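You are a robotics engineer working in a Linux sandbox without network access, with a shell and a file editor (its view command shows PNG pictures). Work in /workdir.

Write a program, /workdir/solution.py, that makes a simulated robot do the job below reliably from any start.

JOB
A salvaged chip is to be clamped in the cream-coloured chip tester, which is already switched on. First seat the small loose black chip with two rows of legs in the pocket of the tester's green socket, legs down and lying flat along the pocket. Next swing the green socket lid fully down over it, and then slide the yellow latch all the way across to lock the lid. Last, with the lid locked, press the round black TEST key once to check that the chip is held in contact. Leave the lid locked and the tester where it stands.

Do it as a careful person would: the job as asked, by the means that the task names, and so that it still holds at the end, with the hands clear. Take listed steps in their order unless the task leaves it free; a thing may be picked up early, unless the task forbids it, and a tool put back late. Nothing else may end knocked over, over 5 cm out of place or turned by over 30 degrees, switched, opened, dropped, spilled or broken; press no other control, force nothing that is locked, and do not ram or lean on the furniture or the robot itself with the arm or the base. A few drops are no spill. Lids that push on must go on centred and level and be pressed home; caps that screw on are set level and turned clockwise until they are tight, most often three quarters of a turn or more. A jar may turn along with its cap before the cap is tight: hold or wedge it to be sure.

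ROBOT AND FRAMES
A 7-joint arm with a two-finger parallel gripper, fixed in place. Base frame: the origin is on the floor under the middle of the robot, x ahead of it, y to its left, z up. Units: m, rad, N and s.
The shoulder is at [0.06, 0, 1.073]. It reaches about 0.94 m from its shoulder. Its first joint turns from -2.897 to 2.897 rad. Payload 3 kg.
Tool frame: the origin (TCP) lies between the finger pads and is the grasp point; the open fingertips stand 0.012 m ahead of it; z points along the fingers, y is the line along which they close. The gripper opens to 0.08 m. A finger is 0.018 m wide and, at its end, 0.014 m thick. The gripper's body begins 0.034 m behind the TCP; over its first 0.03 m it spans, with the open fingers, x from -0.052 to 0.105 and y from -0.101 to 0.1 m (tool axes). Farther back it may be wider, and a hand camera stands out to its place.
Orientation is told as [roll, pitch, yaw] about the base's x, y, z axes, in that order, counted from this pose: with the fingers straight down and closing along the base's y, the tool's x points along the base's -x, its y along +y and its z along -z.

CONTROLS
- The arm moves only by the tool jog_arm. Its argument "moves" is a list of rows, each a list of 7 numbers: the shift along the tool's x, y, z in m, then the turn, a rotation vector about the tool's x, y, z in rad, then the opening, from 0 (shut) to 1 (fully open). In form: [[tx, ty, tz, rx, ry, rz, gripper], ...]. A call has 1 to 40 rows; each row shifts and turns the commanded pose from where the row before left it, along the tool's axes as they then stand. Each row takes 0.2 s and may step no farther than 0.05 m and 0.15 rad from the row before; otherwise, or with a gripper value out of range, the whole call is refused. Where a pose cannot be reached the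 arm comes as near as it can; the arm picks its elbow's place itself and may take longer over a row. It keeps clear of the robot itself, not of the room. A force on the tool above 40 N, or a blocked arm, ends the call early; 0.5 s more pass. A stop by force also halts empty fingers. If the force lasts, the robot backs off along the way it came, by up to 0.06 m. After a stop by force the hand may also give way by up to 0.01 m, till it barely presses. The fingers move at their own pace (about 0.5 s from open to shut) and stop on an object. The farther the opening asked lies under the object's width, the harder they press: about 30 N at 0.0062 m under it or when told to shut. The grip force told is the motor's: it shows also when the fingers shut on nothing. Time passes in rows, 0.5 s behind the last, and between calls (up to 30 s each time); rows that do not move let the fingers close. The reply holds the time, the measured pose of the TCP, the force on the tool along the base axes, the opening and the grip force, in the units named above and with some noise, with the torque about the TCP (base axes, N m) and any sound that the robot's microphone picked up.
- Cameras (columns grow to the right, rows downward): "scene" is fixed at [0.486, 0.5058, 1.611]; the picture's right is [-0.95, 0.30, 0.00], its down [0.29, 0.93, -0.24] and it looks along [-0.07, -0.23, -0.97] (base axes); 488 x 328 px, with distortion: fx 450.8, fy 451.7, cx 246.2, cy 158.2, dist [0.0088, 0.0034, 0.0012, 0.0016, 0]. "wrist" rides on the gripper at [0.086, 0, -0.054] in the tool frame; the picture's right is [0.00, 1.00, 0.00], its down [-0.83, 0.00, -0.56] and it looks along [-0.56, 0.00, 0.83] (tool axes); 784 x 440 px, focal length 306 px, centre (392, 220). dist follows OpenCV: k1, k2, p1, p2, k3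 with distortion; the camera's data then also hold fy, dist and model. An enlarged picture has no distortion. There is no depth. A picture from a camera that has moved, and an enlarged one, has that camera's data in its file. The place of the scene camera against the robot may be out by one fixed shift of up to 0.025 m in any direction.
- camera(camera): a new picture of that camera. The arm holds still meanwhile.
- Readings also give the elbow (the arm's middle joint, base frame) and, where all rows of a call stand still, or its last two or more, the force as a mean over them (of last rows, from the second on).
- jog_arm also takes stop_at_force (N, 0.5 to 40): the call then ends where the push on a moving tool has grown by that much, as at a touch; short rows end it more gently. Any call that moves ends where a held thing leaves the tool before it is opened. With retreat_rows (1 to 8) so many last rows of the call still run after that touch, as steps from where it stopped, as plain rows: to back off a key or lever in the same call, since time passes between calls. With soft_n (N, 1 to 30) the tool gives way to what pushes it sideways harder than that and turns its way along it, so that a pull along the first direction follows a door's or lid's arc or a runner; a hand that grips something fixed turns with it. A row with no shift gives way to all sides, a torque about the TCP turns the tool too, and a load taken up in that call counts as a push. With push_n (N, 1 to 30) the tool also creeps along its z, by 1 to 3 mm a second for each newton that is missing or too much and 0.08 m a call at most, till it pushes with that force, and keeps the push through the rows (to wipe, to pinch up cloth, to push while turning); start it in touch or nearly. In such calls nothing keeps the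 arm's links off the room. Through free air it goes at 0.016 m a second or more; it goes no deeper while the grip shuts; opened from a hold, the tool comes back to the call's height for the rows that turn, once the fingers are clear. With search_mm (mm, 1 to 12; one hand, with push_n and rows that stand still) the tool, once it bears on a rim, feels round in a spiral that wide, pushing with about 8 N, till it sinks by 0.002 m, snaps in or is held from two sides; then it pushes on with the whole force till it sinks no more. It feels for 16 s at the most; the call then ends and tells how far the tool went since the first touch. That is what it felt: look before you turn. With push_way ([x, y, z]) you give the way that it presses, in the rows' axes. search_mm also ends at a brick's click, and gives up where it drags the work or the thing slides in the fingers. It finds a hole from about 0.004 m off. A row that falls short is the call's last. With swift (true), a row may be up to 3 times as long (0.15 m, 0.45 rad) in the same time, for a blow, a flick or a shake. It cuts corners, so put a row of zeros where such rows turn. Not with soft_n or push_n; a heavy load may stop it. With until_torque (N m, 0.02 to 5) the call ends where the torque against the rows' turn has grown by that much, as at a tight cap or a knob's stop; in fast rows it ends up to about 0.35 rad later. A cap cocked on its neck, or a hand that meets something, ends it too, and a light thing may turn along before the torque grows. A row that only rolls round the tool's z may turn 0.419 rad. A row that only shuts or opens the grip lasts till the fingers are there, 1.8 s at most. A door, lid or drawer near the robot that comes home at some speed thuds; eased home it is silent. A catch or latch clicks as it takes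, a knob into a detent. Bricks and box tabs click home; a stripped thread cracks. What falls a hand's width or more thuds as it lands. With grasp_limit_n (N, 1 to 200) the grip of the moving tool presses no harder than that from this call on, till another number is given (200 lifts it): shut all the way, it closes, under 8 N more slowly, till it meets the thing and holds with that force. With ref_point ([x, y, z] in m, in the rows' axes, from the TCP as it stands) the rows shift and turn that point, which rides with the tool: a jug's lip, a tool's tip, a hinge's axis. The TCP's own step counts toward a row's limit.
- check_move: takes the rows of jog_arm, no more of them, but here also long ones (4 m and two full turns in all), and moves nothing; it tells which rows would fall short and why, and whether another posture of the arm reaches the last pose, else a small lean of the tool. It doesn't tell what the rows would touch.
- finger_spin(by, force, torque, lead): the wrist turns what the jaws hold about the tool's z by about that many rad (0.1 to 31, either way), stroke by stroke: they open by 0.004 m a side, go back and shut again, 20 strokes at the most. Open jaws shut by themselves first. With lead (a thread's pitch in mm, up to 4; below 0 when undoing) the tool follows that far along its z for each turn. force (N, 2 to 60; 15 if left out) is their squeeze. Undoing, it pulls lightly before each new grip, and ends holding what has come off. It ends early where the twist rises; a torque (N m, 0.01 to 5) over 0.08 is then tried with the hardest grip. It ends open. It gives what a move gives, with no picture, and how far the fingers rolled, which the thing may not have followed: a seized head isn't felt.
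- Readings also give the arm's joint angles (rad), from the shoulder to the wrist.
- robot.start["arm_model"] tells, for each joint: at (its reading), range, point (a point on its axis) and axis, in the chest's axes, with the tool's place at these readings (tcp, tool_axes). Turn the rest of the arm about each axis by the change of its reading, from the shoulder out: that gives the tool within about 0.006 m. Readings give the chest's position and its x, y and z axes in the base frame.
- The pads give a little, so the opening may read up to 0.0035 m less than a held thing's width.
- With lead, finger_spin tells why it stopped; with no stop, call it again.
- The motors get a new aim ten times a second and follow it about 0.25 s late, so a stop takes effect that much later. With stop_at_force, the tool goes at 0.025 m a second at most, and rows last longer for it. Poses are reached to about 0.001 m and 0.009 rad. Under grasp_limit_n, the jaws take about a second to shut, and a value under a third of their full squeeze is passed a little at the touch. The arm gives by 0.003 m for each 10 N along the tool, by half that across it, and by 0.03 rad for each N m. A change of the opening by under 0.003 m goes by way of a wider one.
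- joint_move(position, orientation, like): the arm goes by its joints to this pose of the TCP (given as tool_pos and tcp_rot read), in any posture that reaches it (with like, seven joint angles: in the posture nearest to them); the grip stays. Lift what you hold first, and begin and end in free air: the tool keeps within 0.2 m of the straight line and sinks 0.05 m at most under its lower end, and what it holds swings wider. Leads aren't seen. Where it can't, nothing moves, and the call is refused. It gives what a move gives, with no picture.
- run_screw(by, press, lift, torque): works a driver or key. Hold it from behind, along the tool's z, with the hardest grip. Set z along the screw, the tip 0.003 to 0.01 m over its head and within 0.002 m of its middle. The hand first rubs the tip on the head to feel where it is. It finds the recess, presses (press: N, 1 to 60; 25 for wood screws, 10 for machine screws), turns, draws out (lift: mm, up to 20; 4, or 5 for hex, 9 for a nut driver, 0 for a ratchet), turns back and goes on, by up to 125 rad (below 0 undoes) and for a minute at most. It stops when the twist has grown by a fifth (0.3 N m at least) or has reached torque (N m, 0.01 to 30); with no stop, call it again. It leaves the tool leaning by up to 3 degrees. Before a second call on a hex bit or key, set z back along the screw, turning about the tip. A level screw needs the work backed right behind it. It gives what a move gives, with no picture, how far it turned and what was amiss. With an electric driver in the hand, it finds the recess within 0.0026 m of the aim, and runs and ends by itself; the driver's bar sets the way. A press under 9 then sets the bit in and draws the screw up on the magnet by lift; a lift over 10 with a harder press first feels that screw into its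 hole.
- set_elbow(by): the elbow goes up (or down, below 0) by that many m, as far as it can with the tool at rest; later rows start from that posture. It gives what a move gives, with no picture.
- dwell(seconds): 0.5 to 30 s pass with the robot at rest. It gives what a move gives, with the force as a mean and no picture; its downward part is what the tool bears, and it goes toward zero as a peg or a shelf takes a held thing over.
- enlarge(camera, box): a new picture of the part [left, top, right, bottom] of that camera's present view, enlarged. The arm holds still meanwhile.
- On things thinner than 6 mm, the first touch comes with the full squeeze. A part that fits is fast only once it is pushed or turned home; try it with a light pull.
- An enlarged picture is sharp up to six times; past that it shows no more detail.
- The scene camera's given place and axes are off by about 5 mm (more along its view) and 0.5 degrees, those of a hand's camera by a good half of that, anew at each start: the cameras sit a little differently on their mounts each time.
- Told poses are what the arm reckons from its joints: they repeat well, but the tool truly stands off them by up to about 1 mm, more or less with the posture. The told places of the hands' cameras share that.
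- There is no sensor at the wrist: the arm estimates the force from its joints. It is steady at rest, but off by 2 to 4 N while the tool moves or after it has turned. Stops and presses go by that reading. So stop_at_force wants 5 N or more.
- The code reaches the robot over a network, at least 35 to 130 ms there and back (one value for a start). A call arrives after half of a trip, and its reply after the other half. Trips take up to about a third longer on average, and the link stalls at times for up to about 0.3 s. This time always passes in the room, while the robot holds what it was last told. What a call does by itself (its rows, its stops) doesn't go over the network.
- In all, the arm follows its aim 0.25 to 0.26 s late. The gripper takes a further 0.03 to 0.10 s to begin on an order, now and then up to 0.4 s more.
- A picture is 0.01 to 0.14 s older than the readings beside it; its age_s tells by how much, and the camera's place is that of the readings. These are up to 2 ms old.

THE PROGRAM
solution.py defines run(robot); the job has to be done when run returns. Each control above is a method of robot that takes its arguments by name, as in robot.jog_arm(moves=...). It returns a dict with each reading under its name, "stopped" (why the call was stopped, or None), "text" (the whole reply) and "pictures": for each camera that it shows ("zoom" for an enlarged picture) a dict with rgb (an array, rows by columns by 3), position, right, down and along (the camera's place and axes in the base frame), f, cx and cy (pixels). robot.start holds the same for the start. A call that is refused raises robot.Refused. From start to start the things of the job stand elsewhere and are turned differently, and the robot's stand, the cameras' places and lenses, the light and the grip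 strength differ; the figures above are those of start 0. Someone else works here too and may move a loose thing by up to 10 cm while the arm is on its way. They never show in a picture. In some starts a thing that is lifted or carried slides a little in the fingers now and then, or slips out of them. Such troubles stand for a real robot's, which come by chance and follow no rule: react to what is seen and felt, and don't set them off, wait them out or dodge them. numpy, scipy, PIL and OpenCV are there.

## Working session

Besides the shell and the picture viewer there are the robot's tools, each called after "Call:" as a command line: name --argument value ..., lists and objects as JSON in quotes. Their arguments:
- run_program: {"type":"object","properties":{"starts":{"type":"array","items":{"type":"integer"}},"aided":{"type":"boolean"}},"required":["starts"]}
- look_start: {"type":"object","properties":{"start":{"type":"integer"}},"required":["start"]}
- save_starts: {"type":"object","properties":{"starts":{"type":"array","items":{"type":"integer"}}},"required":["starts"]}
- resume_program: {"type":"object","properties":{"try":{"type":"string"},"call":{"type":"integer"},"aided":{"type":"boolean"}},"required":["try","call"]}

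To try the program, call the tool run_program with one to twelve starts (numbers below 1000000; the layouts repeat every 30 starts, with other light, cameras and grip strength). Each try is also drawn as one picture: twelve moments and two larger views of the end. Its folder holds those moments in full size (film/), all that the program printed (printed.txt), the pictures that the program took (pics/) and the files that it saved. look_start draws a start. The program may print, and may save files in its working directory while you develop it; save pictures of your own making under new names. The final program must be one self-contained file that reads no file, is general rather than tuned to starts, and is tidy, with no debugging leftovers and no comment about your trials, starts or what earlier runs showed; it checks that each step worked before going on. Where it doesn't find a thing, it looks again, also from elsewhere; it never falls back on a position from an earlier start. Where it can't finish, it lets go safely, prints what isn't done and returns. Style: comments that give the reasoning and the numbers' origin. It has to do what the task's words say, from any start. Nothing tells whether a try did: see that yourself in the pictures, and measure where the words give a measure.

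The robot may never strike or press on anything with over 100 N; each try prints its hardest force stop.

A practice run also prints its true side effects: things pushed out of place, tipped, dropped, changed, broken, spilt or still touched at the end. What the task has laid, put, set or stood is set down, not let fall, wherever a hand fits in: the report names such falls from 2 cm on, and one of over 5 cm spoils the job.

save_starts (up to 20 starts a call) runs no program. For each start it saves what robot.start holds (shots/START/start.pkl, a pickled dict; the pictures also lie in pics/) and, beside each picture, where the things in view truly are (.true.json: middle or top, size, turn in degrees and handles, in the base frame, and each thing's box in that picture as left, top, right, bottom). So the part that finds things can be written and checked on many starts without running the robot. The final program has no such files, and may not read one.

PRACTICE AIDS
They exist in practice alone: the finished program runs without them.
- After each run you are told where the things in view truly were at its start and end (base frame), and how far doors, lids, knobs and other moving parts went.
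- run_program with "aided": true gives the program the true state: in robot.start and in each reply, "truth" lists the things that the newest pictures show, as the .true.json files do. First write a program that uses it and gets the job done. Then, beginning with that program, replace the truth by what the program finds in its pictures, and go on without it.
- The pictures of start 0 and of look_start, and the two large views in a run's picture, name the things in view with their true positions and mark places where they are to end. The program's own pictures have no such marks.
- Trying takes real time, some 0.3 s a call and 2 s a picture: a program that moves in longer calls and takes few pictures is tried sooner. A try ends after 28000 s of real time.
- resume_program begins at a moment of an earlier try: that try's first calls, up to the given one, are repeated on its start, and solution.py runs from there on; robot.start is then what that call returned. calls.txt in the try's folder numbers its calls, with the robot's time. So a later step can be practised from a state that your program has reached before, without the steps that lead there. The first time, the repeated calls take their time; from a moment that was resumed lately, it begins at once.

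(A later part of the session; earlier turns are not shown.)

Call:
run_program --starts '[0]' --aided true

```text
start 0: the program ran to its end; ended at 26 s after 28 calls; force stops 0; side effects: none; picture: runs/004_start0/film.png
truly, at the start (base frame, m): logic chip middle [0.505, 0.471, 0.743], turned -68.0 degrees; test socket top [0.645, 0.4, 0.774], turned -90.0 degrees; test socket lid middle [0.667, 0.4, 0.806], turned to 100.0 degrees (shut 0.0, open 100.0); test socket latch middle [0.626, 0.433, 0.785], slid to 0.0 (shut 0.007, open 0.0); test key middle [0.588, 0.365, 0.776], slid to -0.0 (shut 0.0, open 0.002)
truly, at the end (base frame, m): logic chip middle [0.505, 0.471, 0.743], turned -68.0 degrees; test socket top [0.645, 0.4, 0.774], turned -90.0 degrees; test socket lid middle [0.667, 0.4, 0.806], turned to 100.0 degrees (shut 0.0, open 100.0); test socket latch middle [0.626, 0.433, 0.785], slid to 0.0 (shut 0.007, open 0.0); test key middle [0.588, 0.365, 0.776], slid to -0.0 (shut 0.0, open 0.002); chip tester switch middle [0.585, 0.425, 0.779], slid to 0.01 (shut 0.0, open 0.01); chip tester middle [0.64, 0.4, 0.763], turned -90.0 degrees; supply trimmer middle [0.646, 0.356, 0.777], turned to 120.0 degrees (shut 0.0, open 240.0); spare circuit board middle [0.79, 0.695, 0.761], turned -90.0 degrees; small blue board middle [0.924, 0.465, 0.742], turned -84.0 degrees; hot plate dial middle [0.906, 0.3, 0.771], turned to 0.0 degrees (shut 0.0, open 180.0); solder dispenser middle [0.711, 0.845, 0.746], turned -90.0 degrees
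truly, parts that move: test socket lid turns from 0 (shut) to 100 (open) degrees: 100 at the start, 100 to 100 on the way, 100 at the end; test socket latch slides from 7 (shut) to 0 (open) mm: 0 at the start, 0 to 0 on the way, 0 at the end; test key slides from 0 (shut) to 2 (open) mm: -0 at the start, -0 to -0 on the way, -0 at the end; chip tester switch slides from 0 (shut) to 10 (open) mm: 10 at the start, 10 to 10 on the way, 10 at the end; supply trimmer turns from 0 (shut) to 240 (open) degrees: 120 at the start, 120 to 120 on the way, 120 at the end; hot plate dial turns from 0 (shut) to 180 (open) degrees: 0 at the start, 0 to 0 on the way, 0 at the end; fume fan switch slides from 0 (shut) to 10 (open) mm: 0 at the start, 0 to 0 on the way, 0 at the end
err [0.0008 0.     0.0001] [ 0.     0.002 -0.002] None []
time: 2.4
tool_pos: [0.5008, 0.4, 1.0001]
tcp_rot: [0.0, 0.002, -0.002]
ft_force: [-0.3, 0.0, -0.1]
wrist_torque: [-0.1, -0.11, 0.11]
width: 0.08
grip_force: 0.1
joint angles: [0.925, 0.216, -0.197, 1.981, 0.054, 0.949, 0.703]
elbow: [0.1609, 0.1081, 1.3641]
joints allow a turn about the tool's z of: [1.396, -4.363]
chest position: [0.0001, 0.0001, 1.073]
chest axes: [[1.0, 0.0, -0.0001], [0.0, 1.0, -0.0001], [0.0001, 0.0001, 1.0]]
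err [-0.0007  0.0006  0.0002] [ 0.002 -0.002 -0.   ] None []
err [ 0.0006 -0.0007  0.0003] [-0.    -0.002 -0.002] None []
2.93 times; it has an f, cx and cy of its own {'position': array([0.559 , 0.3988, 0.8984]), 'right': array([0.0045, 1.    , 0.0016]), 'down': array([ 0.8257, -0.0047,  0.5642]), 'along': array([ 0.5642, -0.0012, -0.8257]), 'f': 896.2, 'cx': 392.0, 'cy': 205.3, 'age_s': 0.087, 'rgb': (440, 784, 3)}
err [ 0.  0. -0.] [-0.    -0.001 -0.   ] None []
err [-0.0005  0.0001 -0.0011] [ 0.     0.003 -0.   ] None []
err [-0.0086  0.0003  0.0054] [ 0.0004 -0.163   0.005 ] None []
err [-0.0004  0.0002 -0.0002] [-0.      0.005   0.0002] None []
err [ 0.0003 -0.0007  0.0006] [-0.     0.    -0.006] None []
err [-0.0006  0.0009 -0.0011] [ 0.004  0.002 -0.002] None []
err [ 0.0007 -0.0007  0.0006] [-0.005  -0.003  -0.0032] None []
err [-0.0007  0.0001 -0.0001] [-0.    -0.001  0.005] None []
time: 20.2
tool_pos: [0.6443, 0.4001, 0.8339]
tcp_rot: [0.004, -0.005, -1.569]
ft_force: [1.8, -2.2, -1.8]
wrist_torque: [0.33, 0.26, 0.07]
width: 0.08
grip_force: 0.0
joint angles: [0.956, 0.843, -0.442, 1.515, 0.417, 0.878, 1.944]
elbow: [0.253, 0.2129, 1.228]
joints allow a turn about the tool's z of: [0.349, -6.283]
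chest position: [0.0, 0.0, 1.073]
chest axes: [[1.0, 0.0, 0.0], [0.0, 1.0, 0.0], [0.0, 0.0, 1.0]]
err [ 0.0008 -0.0004 -0.0004] [ 0.    -0.002  0.003] None []
err [-0.0001  0.0002  0.0001] [ 0.    -0.002 -0.001] None []
err [-0.0005  0.0007  0.0009] [-0.     0.002 -0.   ] None []
```

```bash
cd /workdir; ls runs/004_start0 runs/004_start0/pics runs/004_start0/film; cat runs/004_start0/calls.txt | cut -c1-150 | head -8
```

```text
runs/004_start0:
calls.txt
film
film.png
pics
printed.txt
solution.py

runs/004_start0/film:
00_0s.png
01_0s.png
02_5s.png
03_5s.png
04_12s.png
05_12s.png
06_19s.png
07_19s.png
08_25s.png
09_25s.png
10_26s.png
11_26s.png

runs/004_start0/pics:
000_scene.json
000_scene.png
000_wrist.json
000_wrist.png
002_wrist.json
002_wrist.png
004_wrist.json
004_wrist.png
007_wrist.json
007_wrist.png
008_zoom.json
008_zoom.png
010_wrist.json
010_wrist.png
013_wrist.json
013_wrist.png
014_zoom.json
014_zoom.png
018_wrist.json
018_wrist.png
019_zoom.json
019_zoom.png
024_wrist.json
024_wrist.png
025_zoom.json
025_zoom.png
029_wrist.json
029_wrist.png
031_wrist.json
031_wrist.png
032_zoom.json
032_zoom.png
1 2.4 s jog_arm
2 2.4 s camera
3 4.0 s jog_arm
4 4.1 s camera
5 5.1 s jog_arm
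6 5.1 s camera
7 5.2 s enlarge
8 6.0 s jog_arm
```

View /workdir/runs/004_start0/film.png

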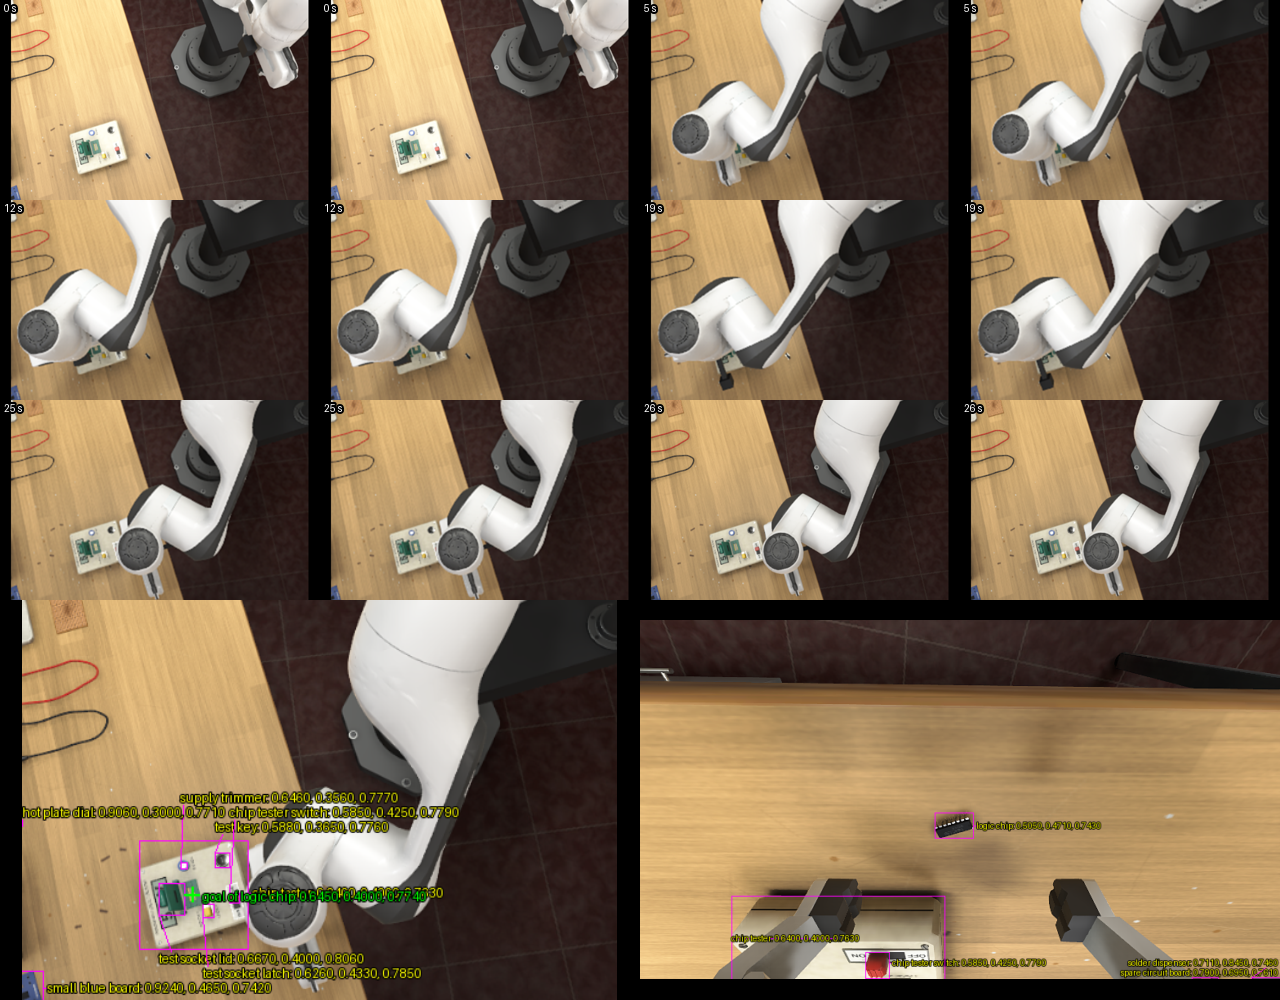

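```bash
cd /workdir; cat > dev/mont.py <<'E'
import sys,cv2,numpy as np
out,cols,sc=sys.argv[1],int(sys.argv[2]),float(sys.argv[3])
ims=[]
for f in sys.argv[4:]:
    im=cv2.imread(f); 
    if not ims: W,H=int(im.shape[1]*sc),int(im.shape[0]*sc)
    k=min(W/im.shape[1],H/im.shape[0]); im=cv2.resize(im,None,fx=k,fy=k,interpolation=cv2.INTER_AREA if k<1 else cv2.INTER_CUBIC)
    c=np.zeros((H,W,3),np.uint8); c[:im.shape[0],:im.shape[1]]=im[:H,:W]
    cv2.putText(c,f.replace('runs/','').replace('/pics','')[-34:],(3,12),0,.42,(255,255,0),1); ims.append(c)
while len(ims)%cols: ims.append(ims[0]*0)
cv2.imwrite(out,np.vstack([np.hstack(ims[i:i+cols]) for i in range(0,len(ims),cols)]))
E
P=runs/004_start0/pics; python3 dev/mont.py dev/m.png 2 1 $P/004_wrist.png $P/007_wrist.png $P/008_zoom.png $P/010_wrist.png $P/013_wrist.png $P/014_zoom.png;  python3 dev/mont.py dev/m2.png 2 1 $P/018_wrist.png $P/019_zoom.png $P/024_wrist.png $P/025_zoom.png $P/029_wrist.png $P/032_zoom.png
```

```text
(no output)
```

View /workdir/dev/m.png

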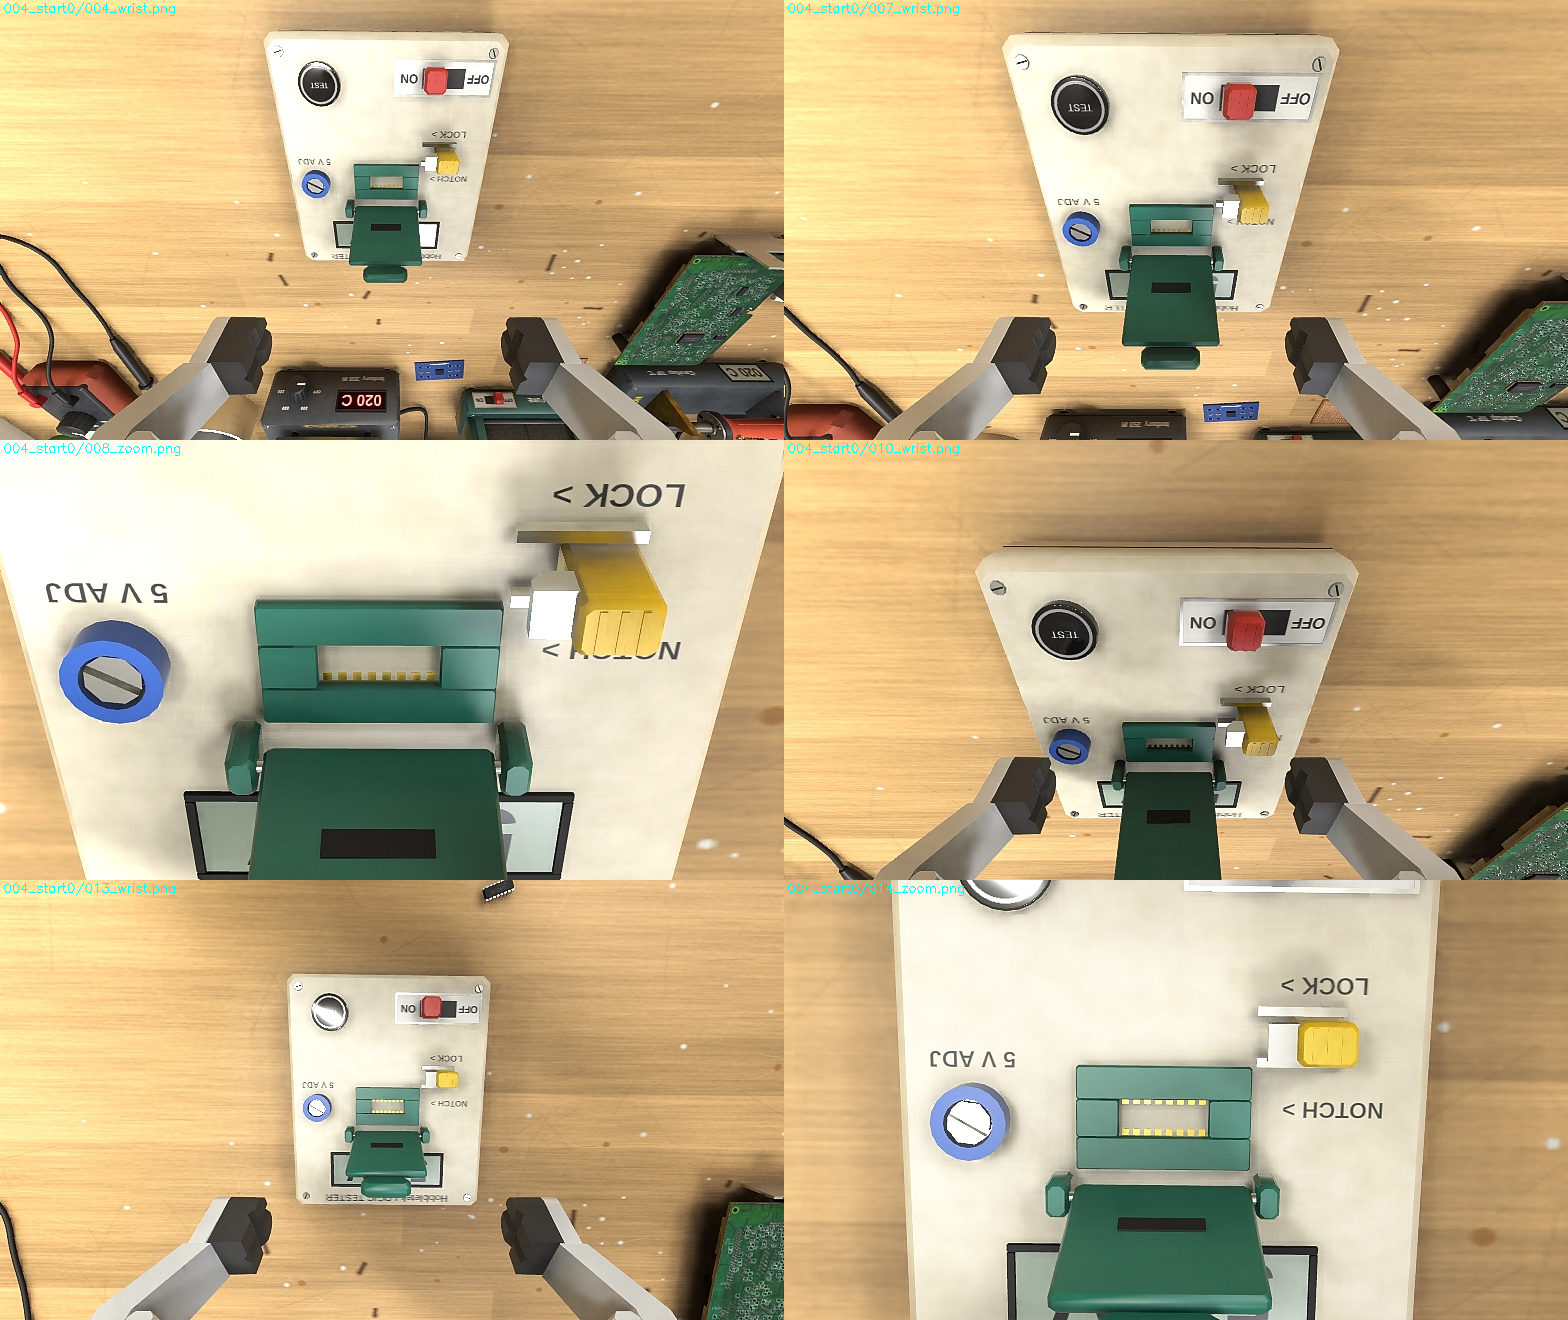

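View /workdir/dev/m2.png

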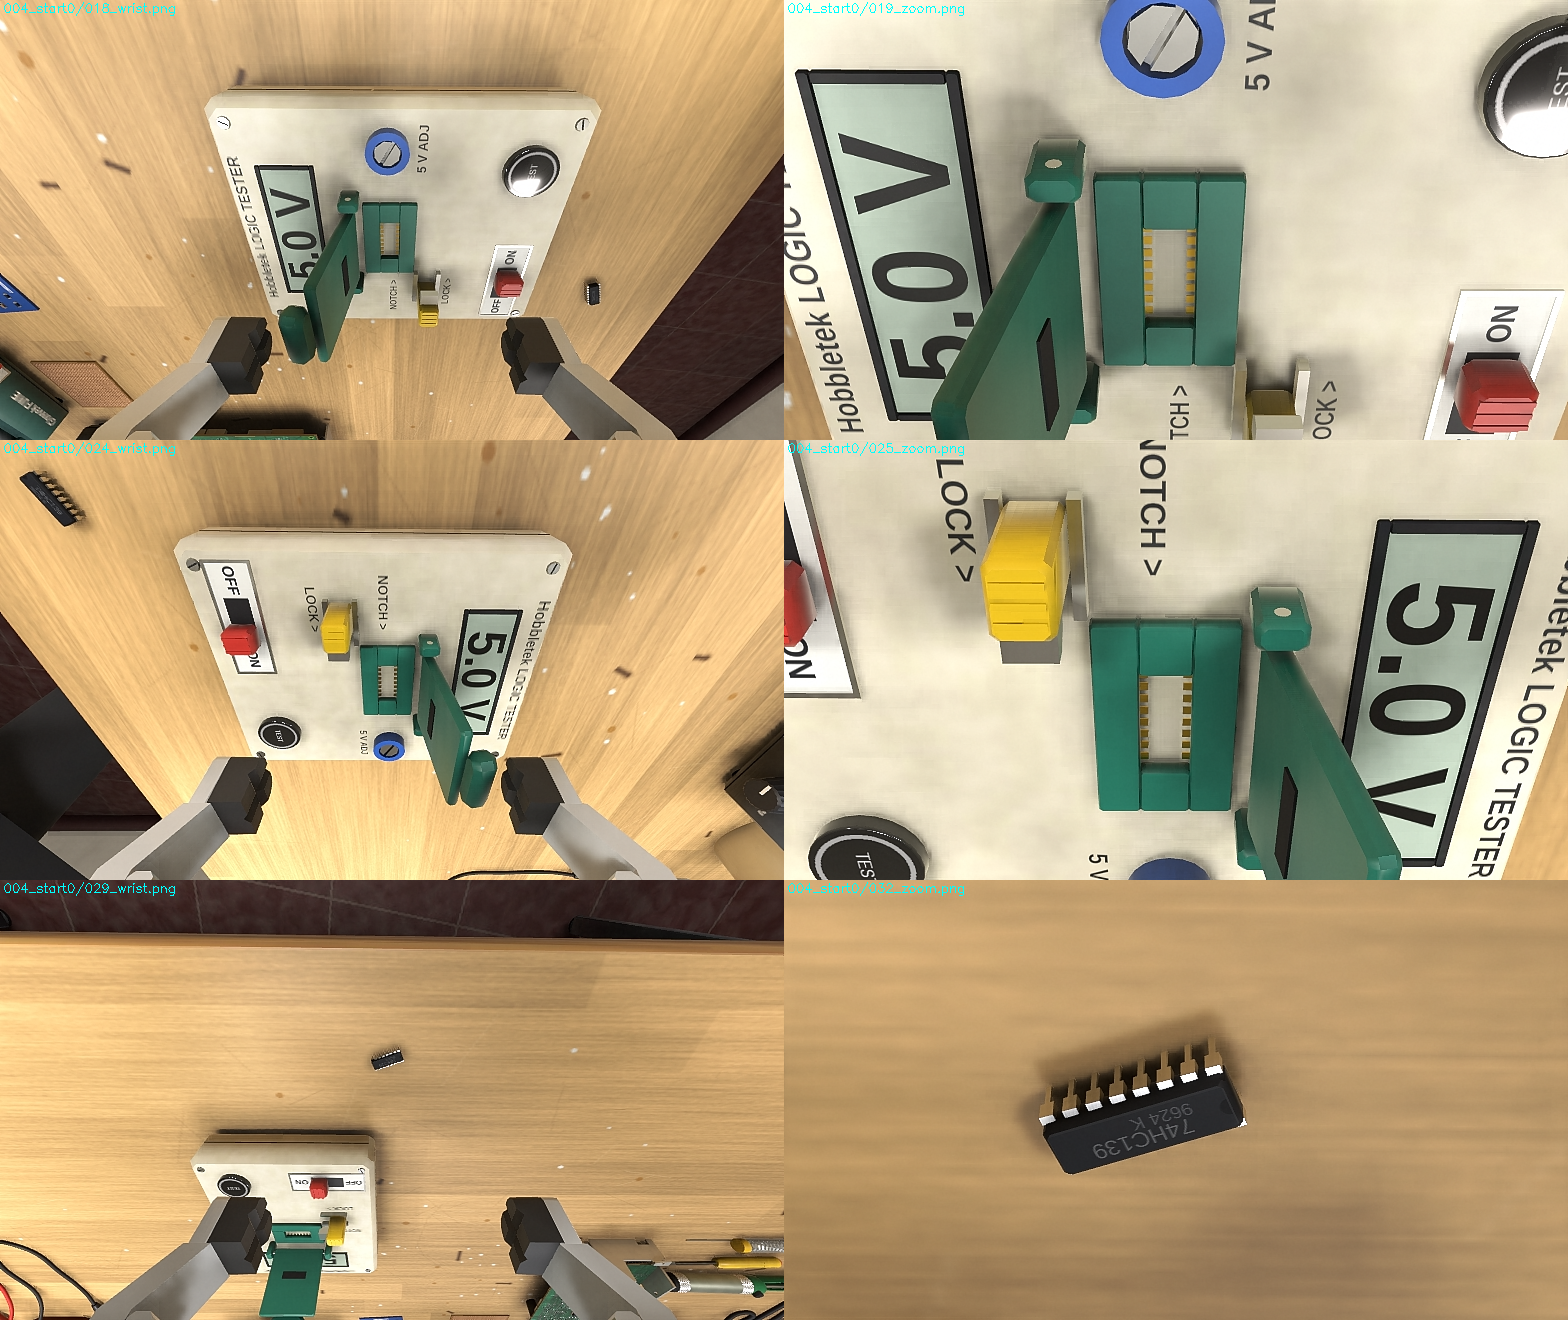

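```bash
cd /workdir; cat > dev/base.py <<'E'
import numpy as np, pickle, time
from scipy.spatial.transform import Rotation as Rot
np.set_printoptions(precision=4,suppress=True,linewidth=160)
R0=np.diag([-1.,1,-1])
def pose(r): return np.array(r['tool_pos']), Rot.from_euler('xyz',r['tcp_rot']).as_matrix()@R0
def Rz(a): return Rot.from_euler('z',a).as_matrix()
def Ry(a): return Rot.from_euler('y',a).as_matrix()
def Rx(a): return Rot.from_euler('x',a).as_matrix()
D=np.pi/180
class A:
    def __init__(s,robot): s.r=robot; s.last=robot.start; s.p,s.R=pose(s.last); s.g=1; s.shots={}
    def go(s,p,R=None,g=None,step=.04,hold=0,q=False,**kw):
        p=np.array(p,float)
        R=s.R if R is None else R; g=s.g if g is None else g
        rv=Rot.from_matrix(s.R.T@R).as_rotvec()
        n=int(max(1,np.ceil(np.linalg.norm(p-s.p)/step),np.ceil(np.linalg.norm(rv)/.14)))
        rows=[];Rc=s.R
        for i in range(n):
            rows.append([*(Rc.T@(p-s.p)/n),*(rv/n),g]); Rc=Rc@Rot.from_rotvec(rv/n).as_matrix()
        rows+=[[0]*6+[g]]*hold
        s.last=s.r.jog_arm(moves=[[float(x) for x in r] for r in rows],**kw); s.g=g
        s.p,s.R=p,R
        mp,mR=pose(s.last)
        if not q: print('t',s.last['time'],'at',mp,'err',np.round((mp-p)*1e3,1),np.round(Rot.from_matrix(mR@R.T).as_rotvec()*1e3),s.last['stopped'],'F',s.last['ft_force'],'w',s.last['width'],s.last['grip_force'],s.last.get('sound',''))
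        if s.last['stopped']: s.p,s.R=mp,mR; print(s.last['text'])
    def shot(s,name,cam='wrist',box=None):
        r=s.r.enlarge(camera=cam,box=[float(b) for b in box]) if box is not None else s.r.camera(camera=cam)
        pic=r['pictures']['zoom' if box is not None else cam]
        pic=dict(pic); pic['last']={k:v for k,v in s.last.items() if k!='pictures'}; pic['truth']=r.get('truth'); pic['box']=box
        s.shots[name]=pic; return pic
    def at(s,name,P,z=4,cam='wrist'):
        if cam=='wrist':
            p,R=pose(s.last); c=R.T@(np.array(P)-p)-[.086,0,-.054]
            d=c@[-.563,0,.826]; u,v=392+305.5*c[1]/d,220+305.5*(c@[-.826,0,-.563])/d; W,H=784,440
        else:
            c=s.r.start['pictures']['scene']; x=np.array(P)-c['position']; d=x@c['along']; u,v=c['cx']+c['f']*(x@c['right'])/d,c['cy']+c['f']*(x@c['down'])/d; W,H=488,328
        w,h=W/z/2,H/z/2; u=np.clip(u,w,W-w); v=np.clip(v,h,H-h)
        return s.shot(name,cam,[u-w,v-h,u+w,v+h])
    def save(s): pickle.dump(s.shots,open('shots.pkl','wb'))
E
cat dev/base.py - > solution.py <<'E'
def run(robot):
    a=A(robot)
    a.go([.5,.4,1.0],R0)
    print('small moves')
    for d in ([.0003,0,0],[.0003,0,0],[.0003,0,0],[-.0003,0,0],[-.0003,0,0],[-.0003,0,0],[0,.0005,0],[0,.0005,0],[0,-.0005,0],[0,0,-.001],[0,0,-.001],[0,0,.001],[0,0,0],[0,0,0]):
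        print(d,end=' '); a.go(a.p+d)
    a.go(a.p,hold=5)
    r=robot.camera(camera='wrist'); print({k:v for k,v in r.items() if k not in('pictures','truth')})
    r=robot.enlarge(camera='wrist',box=[100.3,100.2,296.3,210.2]); print({k:v for k,v in r.items() if k not in('pictures','truth')},{k:(v if k!='rgb' else v.shape) for k,v in r['pictures']['zoom'].items()})
    print(robot.check_move(moves=[[-.5,0,0,0,0,0,1]]))
    print(robot.check_move(moves=[[-.05,0,0,0,0,0,1]]))
    for g in (1,.6,.3,0):
        a.go(a.p,g=g,hold=3); a.shot(f'f{g}')
        u=305.5*(.04*g+.006)/.1
        a.shot(f'fl{g}',box=[392-u-98,300,392-u+98,410]);a.shot(f'fr{g}',box=[392+u-98,300,392+u+98,410])
    c=robot.start['pictures']['scene']
    P=c['position']+c['along']*.42+c['right']*-.05
    y=-c['along']; z=np.array([.75,.66,0]); z-=y*(z@y); z/=np.linalg.norm(z); R=np.array([np.cross(y,z),y,z]).T
    R=Rot.from_matrix(R).as_matrix()
    a.go(P,R,g=.3,hold=3); a.shot('h1','scene'); a.at('h1z',P-z*.04+R[:,0]*.03,2,'scene');a.at('h1t',P,6,'scene')
    a.go(P,R@Rz(np.pi/2),hold=3); a.at('h2z',P-z*.04,1.6,'scene');a.at('h2t',P,6,'scene')
    print(a.last['text'])
    a.save()
E
python3 - <<'E'
import pickle
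for s in (0,10,14,20,25):
    d=pickle.load(open(f'/workdir/shots/{s}/start.pkl','rb')); print(s,d['chest position'],d['arm_model']['point'][0])
E
```

```text
0 [0.0, 0.0, 1.073] [0.06, 0.0, 0.0]
10 [-0.0001, -0.0, 1.073] [0.06, 0.0, 0.0]
14 [-0.0, 0.0001, 1.073] [0.06, 0.0, 0.0]
20 [-0.0001, 0.0, 1.0729] [0.06, 0.0, 0.0]
25 [0.0001, -0.0, 1.0731] [0.06, 0.0, 0.0]
```

Call:
run_program --starts '[0]' --aided true

```text
start 0: the program ran to its end; ended at 32 s after 43 calls; force stops 0; side effects: none; picture: runs/005_start0/film.png
truly, at the start (base frame, m): logic chip middle [0.505, 0.471, 0.743], turned -68.0 degrees; test socket top [0.645, 0.4, 0.774], turned -90.0 degrees; test socket lid middle [0.667, 0.4, 0.806], turned to 100.0 degrees (shut 0.0, open 100.0); test socket latch middle [0.626, 0.433, 0.785], slid to 0.0 (shut 0.007, open 0.0); test key middle [0.588, 0.365, 0.776], slid to -0.0 (shut 0.0, open 0.002)
truly, at the end (base frame, m): logic chip middle [0.505, 0.471, 0.743], turned -68.0 degrees; test socket top [0.645, 0.4, 0.774], turned -90.0 degrees; test socket lid middle [0.667, 0.4, 0.806], turned to 100.0 degrees (shut 0.0, open 100.0); test socket latch middle [0.626, 0.433, 0.785], slid to 0.0 (shut 0.007, open 0.0); test key middle [0.588, 0.365, 0.776], slid to -0.0 (shut 0.0, open 0.002); chip tester switch middle [0.585, 0.425, 0.779], slid to 0.01 (shut 0.0, open 0.01)
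truly, parts that move: test socket lid turns from 0 (shut) to 100 (open) degrees: 100 at the start, 100 to 100 on the way, 100 at the end; test socket latch slides from 7 (shut) to 0 (open) mm: 0 at the start, 0 to 0 on the way, 0 at the end; test key slides from 0 (shut) to 2 (open) mm: -0 at the start, -0 to -0 on the way, -0 at the end; chip tester switch slides from 0 (shut) to 10 (open) mm: 10 at the start, 10 to 10 on the way, 10 at the end; supply trimmer turns from 0 (shut) to 240 (open) degrees: 120 at the start, 120 to 120 on the way, 120 at the end
: {}}
{'stopped': None, 'text': 'every row is in reach', 'every row is in reach': '', 'truth': [{'name': 'logic chip', 'centre': [0.505, 0.471, 0.743], 'size': [0.019, 0.008, 0.006], 'yaw': -68.0, 'tilt': 0, 'foot_top_z': [0.74, 0.746]}, {'name': 'test socket', 'top': [0.645, 0.4, 0.774], 'size': [0.021, 0.009], 'yaw': -90.0}, {'name': 'test socket lid', 'centre': [0.667, 0.4, 0.806], 'handles': [[0.676, 0.4, 0.827]], 'moves': 'turns', 'axis': [0.0, 1.0, 0.0], 'pivot': [0.662, 0.4, 0.782], 'now': 100.0, 'shut_open': [0.0, 100.0]}, {'name': 'test socket latch', 'centre': [0.626, 0.433, 0.785], 'handles': [[0.626, 0.434, 0.789]], 'moves': 'slides', 'axis': [0.0, -1.0, 0.0], 'now': 0.0, 'shut_open': [0.007, 0.0]}, {'name': 'test key', 'centre': [0.588, 0.365, 0.776], 'handles': [[0.588, 0.365, 0.777]], 'moves': 'slides', 'axis': [0.0, 0.0, -1.0], 'now': -0.0, 'shut_open': [0.0, 0.002]}, {'name': 'chip tester switch', 'centre': [0.585, 0.425, 0.779], 'handles': [[0.585, 0.425, 0.78]], 'moves': 'slides', 'axis': [0.0, -1.0, 0.0], 'now': 0.01, 'shut_open': [0.0, 0.01]}, {'name': 'supply trimmer', 'centre': [0.646, 0.356, 0.777], 'moves': 'turns', 'axis': [0.0, 0.0, -1.0], 'pivot': [0.646, 0.356, 0.774], 'now': 120.0, 'shut_open':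 [0.0, 240.0]}, {'name': 'chip tester', 'centre': [0.64, 0.4, 0.763], 'size': [0.124, 0.15, 0.046], 'yaw': -90.0, 'tilt': 0, 'foot_top_z': [0.74, 0.786]}], 'pictures': {}}
t 16.7 at [0.4997 0.4003 0.9989] err [-0.3 -0.2 -0.1] [ 2. -2. -4.] None F [0.8, -0.5, -0.8] w 0.08 0.1 
t 18.5 at [0.4997 0.4003 0.9989] err [-0.3 -0.2 -0.1] [ 2. -2. -4.] None F [0.9, -0.2, -0.5] w 0.048 0.1 
t 20.4 at [0.4997 0.4003 0.9988] err [-0.3 -0.2 -0.2] [ 2. -2. -4.] None F [1.0, -0.3, -0.4] w 0.024 0.0 
t 22.2 at [0.4997 0.4003 0.9988] err [-0.3 -0.2 -0.2] [ 2. -2. -4.] None F [1.0, -0.4, -0.4] w 0.0 23.3 
t 28.2 at [0.5026 0.392  1.2033] err [-0.3 -0.7 -0.5] [ 1.  4. -3.] None F [1.7, 0.3, -3.4] w 0.024 0.0 
t 32.0 at [0.503  0.3922 1.2035] err [ 0.1 -0.5 -0.3] [-2.  1. -1.] None F [2.3, -0.5, -2.9] w 0.024 0.0 
time: 32.0
tool_pos: [0.503, 0.3922, 1.2035]
tcp_rot: [0.557, 1.321, -1.878]
ft_force: [2.3, -0.5, -2.9]
mean force: [2.32, -0.47, -2.83]
wrist_torque: [0.38, -0.16, 0.43]
width: 0.024
grip_force: 0.0
joint angles: [2.381, 1.239, -1.883, 2.344, 2.391, 0.724, 1.651]
elbow: [-0.096, 0.257, 1.2001]
joints allow a turn about the tool's z of: [0.0, -5.585]
chest position: [0.0, 0.0, 1.073]
chest axes: [[1.0, 0.0, 0.0], [0.0, 1.0, 0.0], [0.0, 0.0, 1.0]]
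```

```bash
cd /workdir; head -21 runs/005_start0/printed.txt | cut -c1-560; cat > dev/sm.py <<'E'
import sys,cv2,numpy as np,pickle,glob
run,cols,sc=sys.argv[1],int(sys.argv[2]),float(sys.argv[3])
S=pickle.load(open(glob.glob(f'/workdir/runs/{run}*/shots.pkl')[0],'rb'))
ims=[]
for f in sys.argv[4:] or list(S):
    im=np.ascontiguousarray(S[f]['rgb'][...,::-1]); 
    if not ims: W,H=int(im.shape[1]*sc),int(im.shape[0]*sc)
    k=min(W/im.shape[1],H/im.shape[0]); im=cv2.resize(im,None,fx=k,fy=k,interpolation=cv2.INTER_AREA if k<1 else cv2.INTER_CUBIC)
    c=np.zeros((H,W,3),np.uint8); im=im[:H,:W]; c[:im.shape[0],:im.shape[1]]=im
    cv2.putText(c,f,(3,14),0,.5,(255,255,0),1); ims.append(c)
while len(ims)%cols: ims.append(ims[0]*0)
cv2.imwrite('/workdir/dev/m.png',np.vstack([np.hstack(ims[i:i+cols]) for i in range(0,len(ims),cols)]))
E
python3 dev/sm.py 005 2 1.5 h1z h1t h2z h2t; cp dev/m.png dev/m2.png; python3 dev/sm.py 005 2 1 fl1 fr1 fl0.3 fl0
```

```text
t 2.4 at [0.5007 0.4005 1.0001] err [0.7 0.5 0.1] [ 0.  2. -2.] None F [-0.1, 0.0, 0.0] w 0.08 0.1 
small moves
[0.0003, 0, 0] t 3.1 at [0.5    0.4001 0.9999] err [-0.3  0.1 -0.1] [ 2. -2. -4.] None F [0.3, -0.8, -0.5] w 0.08 0.0 
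[0.0003, 0, 0] t 3.9 at [0.5    0.4001 0.9999] err [-0.6  0.1 -0.1] [ 2. -2. -4.] None F [0.3, -0.7, -0.5] w 0.08 0.1 
[0.0003, 0, 0] t 4.7 at [0.5008 0.3998 0.9998] err [-0.1 -0.2 -0.2] [ 2. -2. -4.] None F [0.0, -0.2, -0.7] w 0.08 0.2 
[-0.0003, 0, 0] t 5.5 at [0.5008 0.3999 0.9999] err [ 0.2 -0.1 -0.1] [ 2. -2. -4.] None F [0.1, -0.3, -0.6] w 0.08 0.1 
[-0.0003, 0, 0] t 6.2 at [0.4997 0.4002 1.0002] err [-0.6  0.2  0.2] [ 2. -2. -2.] None F [0.7, -0.8, -0.3] w 0.08 0.2 
[-0.0003, 0, 0] t 7.0 at [0.4998 0.4002 1.0001] err [-0.2  0.2  0.1] [ 2. -2. -4.] None F [1.0, -0.7, -0.1] w 0.08 0.1 
[0, 0.0005, 0] t 7.8 at [0.4998 0.4002 1.0001] err [-0.2 -0.3  0.1] [ 2. -2. -4.] None F [0.9, -0.6, 0.1] w 0.08 0.1 
[0, 0.0005, 0] t 8.5 at [0.4998 0.4002 1.0001] err [-0.2 -0.8  0.1] [ 2. -2. -4.] None F [1.1, -0.6, 0.1] w 0.08 0.1 
[0, -0.0005, 0] t 9.3 at [0.4998 0.4002 1.0001] err [-0.2 -0.3  0.1] [ 2. -2. -4.] None F [1.1, -0.5, 0.0] w 0.08 0.0 
[0, 0, -0.001] t 10.1 at [0.5    0.4002 0.9989] err [ 0.  -0.3 -0.1] [ 2. -2. -4.] None F [1.1, -0.3, 0.1] w 0.08 0.1 
[0, 0, -0.001] t 10.9 at [0.4999 0.4002 0.9977] err [-0.1 -0.3 -0.3] [ 2. -2. -4.] None F [0.9, -0.2, 0.2] w 0.08 0.1 
[0, 0, 0.001] t 11.6 at [0.4997 0.4003 0.999 ] err [-0.3 -0.2  0. ] [ 2. -2. -4.] None F [0.7, -0.3, -1.2] w 0.08 0.1 
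[0, 0, 0] t 12.4 at [0.4997 0.4003 0.9988] err [-0.3 -0.2 -0.2] [ 2. -2. -4.] None F [0.9, -0.3, -0.9] w 0.08 0.2 
[0, 0, 0] t 13.2 at [0.4997 0.4003 0.9988] err [-0.3 -0.2 -0.2] [ 2. -2. -4.] None F [0.9, -0.2, -0.9] w 0.08 0.0 
t 14.9 at [0.4997 0.4003 0.9989] err [-0.3 -0.2 -0.1] [ 2. -2. -4.] None F [0.8, -0.4, -0.9] w 0.08 0.1 
{'stopped': None, 'text': 'taken', 'taken': ''}
{'stopped': None, 'text': '4.00 times; it has an f, cx and cy of its own', '4.00 times; it has an f, cx and cy of its own': ''} {'position': array([0.4136, 0.3997, 1.0531]), 'right': array([0.0038, 1.    , 0.0012]), 'down': array([ 0.8253, -0.0039,  0.5647]), 'along': array([ 0.5647, -0.0012, -0.8253]), 'f': 1222.1, 'cx': 1166.8, 'cy': 479.2, 'age_s': 0.094, 'rgb': (440, 784, 3)}
{'stopped': None, 'text': 'would fall short: row 1 (row 1: the arm is stretched; short by 0.251 m and 0.0 rad; no clear posture reaches the last pose from here)', 'would fall short': 'row 1 (row 1: the arm is stretched; short by 0.251 m and 0.0 rad; no clear posture reaches the last pose from here)', 'truth': [{'name': 'logic chip', 'centre': [0.505, 0.471, 0.743], 'size': [0.019, 0.008, 0.006], 'yaw': -68.0, 'tilt': 0, 'foot_top_z': [0.74, 0.746]}, {'name': 'test socket', 'top': [0.645, 0.4, 0.774], 'size': [0.021, 0.009], 'yaw': -90.0}, {'name': 'test 
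{'stopped': None, 'text': 'every row is in reach', 'every row is in reach': '', 'truth': [{'name': 'logic chip', 'centre': [0.505, 0.471, 0.743], 'size': [0.019, 0.008, 0.006], 'yaw': -68.0, 'tilt': 0, 'foot_top_z': [0.74, 0.746]}, {'name': 'test socket', 'top': [0.645, 0.4, 0.774], 'size': [0.021, 0.009], 'yaw': -90.0}, {'name': 'test socket lid', 'centre': [0.667, 0.4, 0.806], 'handles': [[0.676, 0.4, 0.827]], 'moves': 'turns', 'axis': [0.0, 1.0, 0.0], 'pivot': [0.662, 0.4, 0.782], 'now': 100.0, 'shut_open': [0.0, 100.0]}, {'name': 'test socket latch',
```

View /workdir/dev/m2.png

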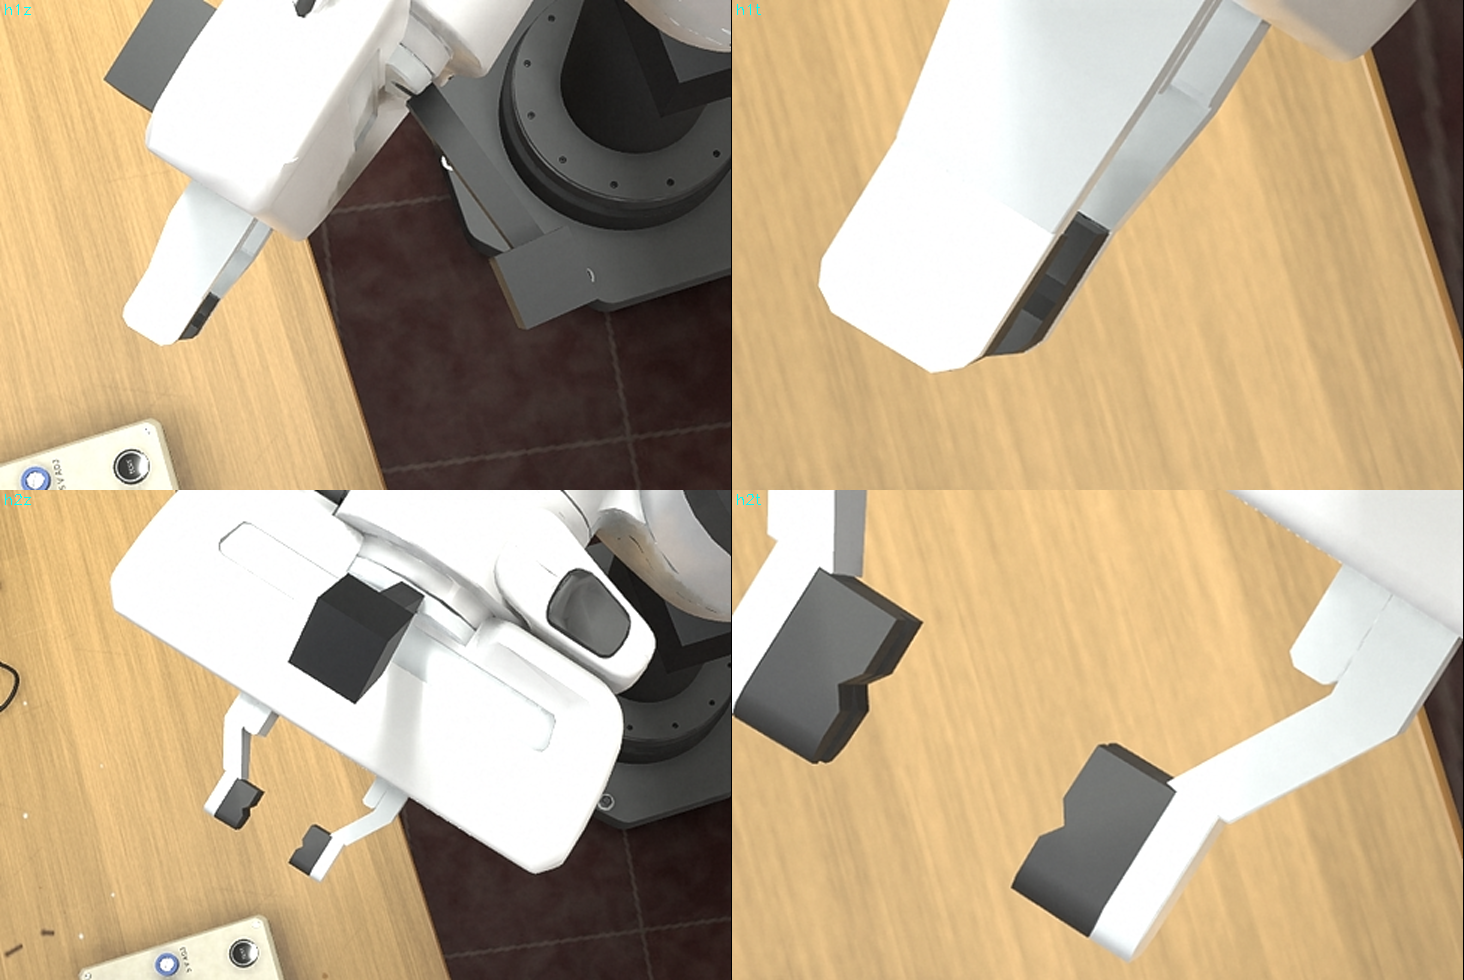

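View /workdir/dev/m.png

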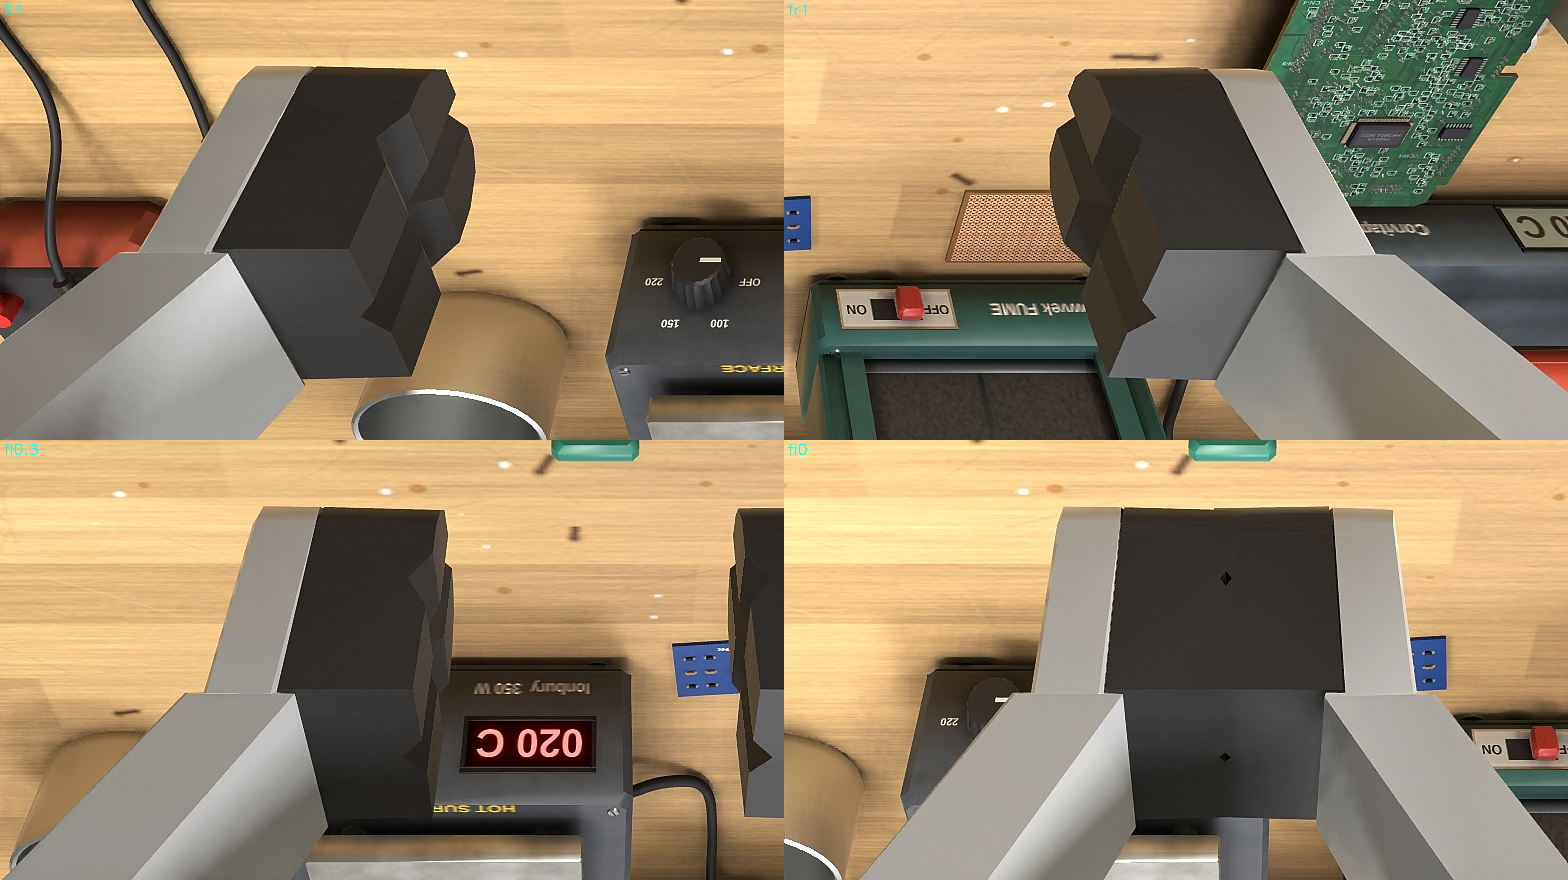

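```bash
cd /workdir; cat dev/base.py - > solution.py <<'E'
def run(robot):
    a=A(robot)
    S=np.array([.645,.4,.774]);C=np.array([.505,.471,.74])
    a.go([.5,.4,1.0],R0,q=1)
    for i,(yaw,d) in enumerate([(0,[.075,0,.08]),(0,[0,0,.065]),(0,[-.03,0,.03]),(0,[0,0,.08]),(90,[0,0.07,.08]),(90,[0,-.06,.03]),(90,[0,-.06,.09]),(180,[0,0,.09]),(180,[-.08,0,.075]),(90,[0,0,.09]),(0,[0,0,.09]),(-80,[0,.08,.09]),(-80,[0,.08,.03]),(-80,[0,.08,.09])]):
        a.go(S+d,Rz(yaw*D)@R0,q=1)
        if i in(3,6,7,9,10,11,13):continue
        a.shot(f't{i}');a.at(f'tz{i}',S+[0,0,.01 if i in(5,12) else 0],2 if i in(5,12) else 3)
    a.go(C+[0,0,.13],Rz(22*D)@R0,q=1)
    u=Rz(22*D)[:,0]
    a.go(C+u*.07+[0,0,.07],q=1);a.at('c0',C,6)
    a.go(C+[0,0,.07],g=.4,q=1);a.at('c1',C,6)
    R=Rz(22*D)@Ry(-10*D)@R0
    a.go(C+[0,0,.035],R);a.at('c2',C,6)
    tip=C+[0,0,.003]
    a.go(tip-R[:,2]*.012,step=.005);a.at('c3',C+[0,0,.003],6)
    a.go(a.p,g=0,grasp_limit_n=12,hold=3);a.at('c4',C+[0,0,.003],6)
    a.go(a.p+[0,0,.02],step=.01);a.at('c5',C+[0,0,.023],6)
    a.go(a.p+[0,0,.05]);
    R=Ry(-10*D)@R0; T=S-R[:,2]*.012+[0,0,.003]
    a.go(T+[0,0,.035],R); a.at('p0',S+[0,0,.02],2)
    a.go(T+[0,0,.004],step=.01); a.at('p1',S+[0,0,.004],4)
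    for k in range(3,-5,-1): a.go(T+[0,0,k*.001])
    a.at('p2',S+[0,0,.002],4)
    a.go(a.p+[0,0,.001],g=.33,hold=3);a.at('p3',S+[0,0,.002],4)
    a.go(T+[-.01,0,.07]);a.at('p4',S+[0,0,.002],4)
    print([t for t in a.last['truth'] if t['name']=='logic chip'])
    a.save()
E
```

```text
(no output)
```

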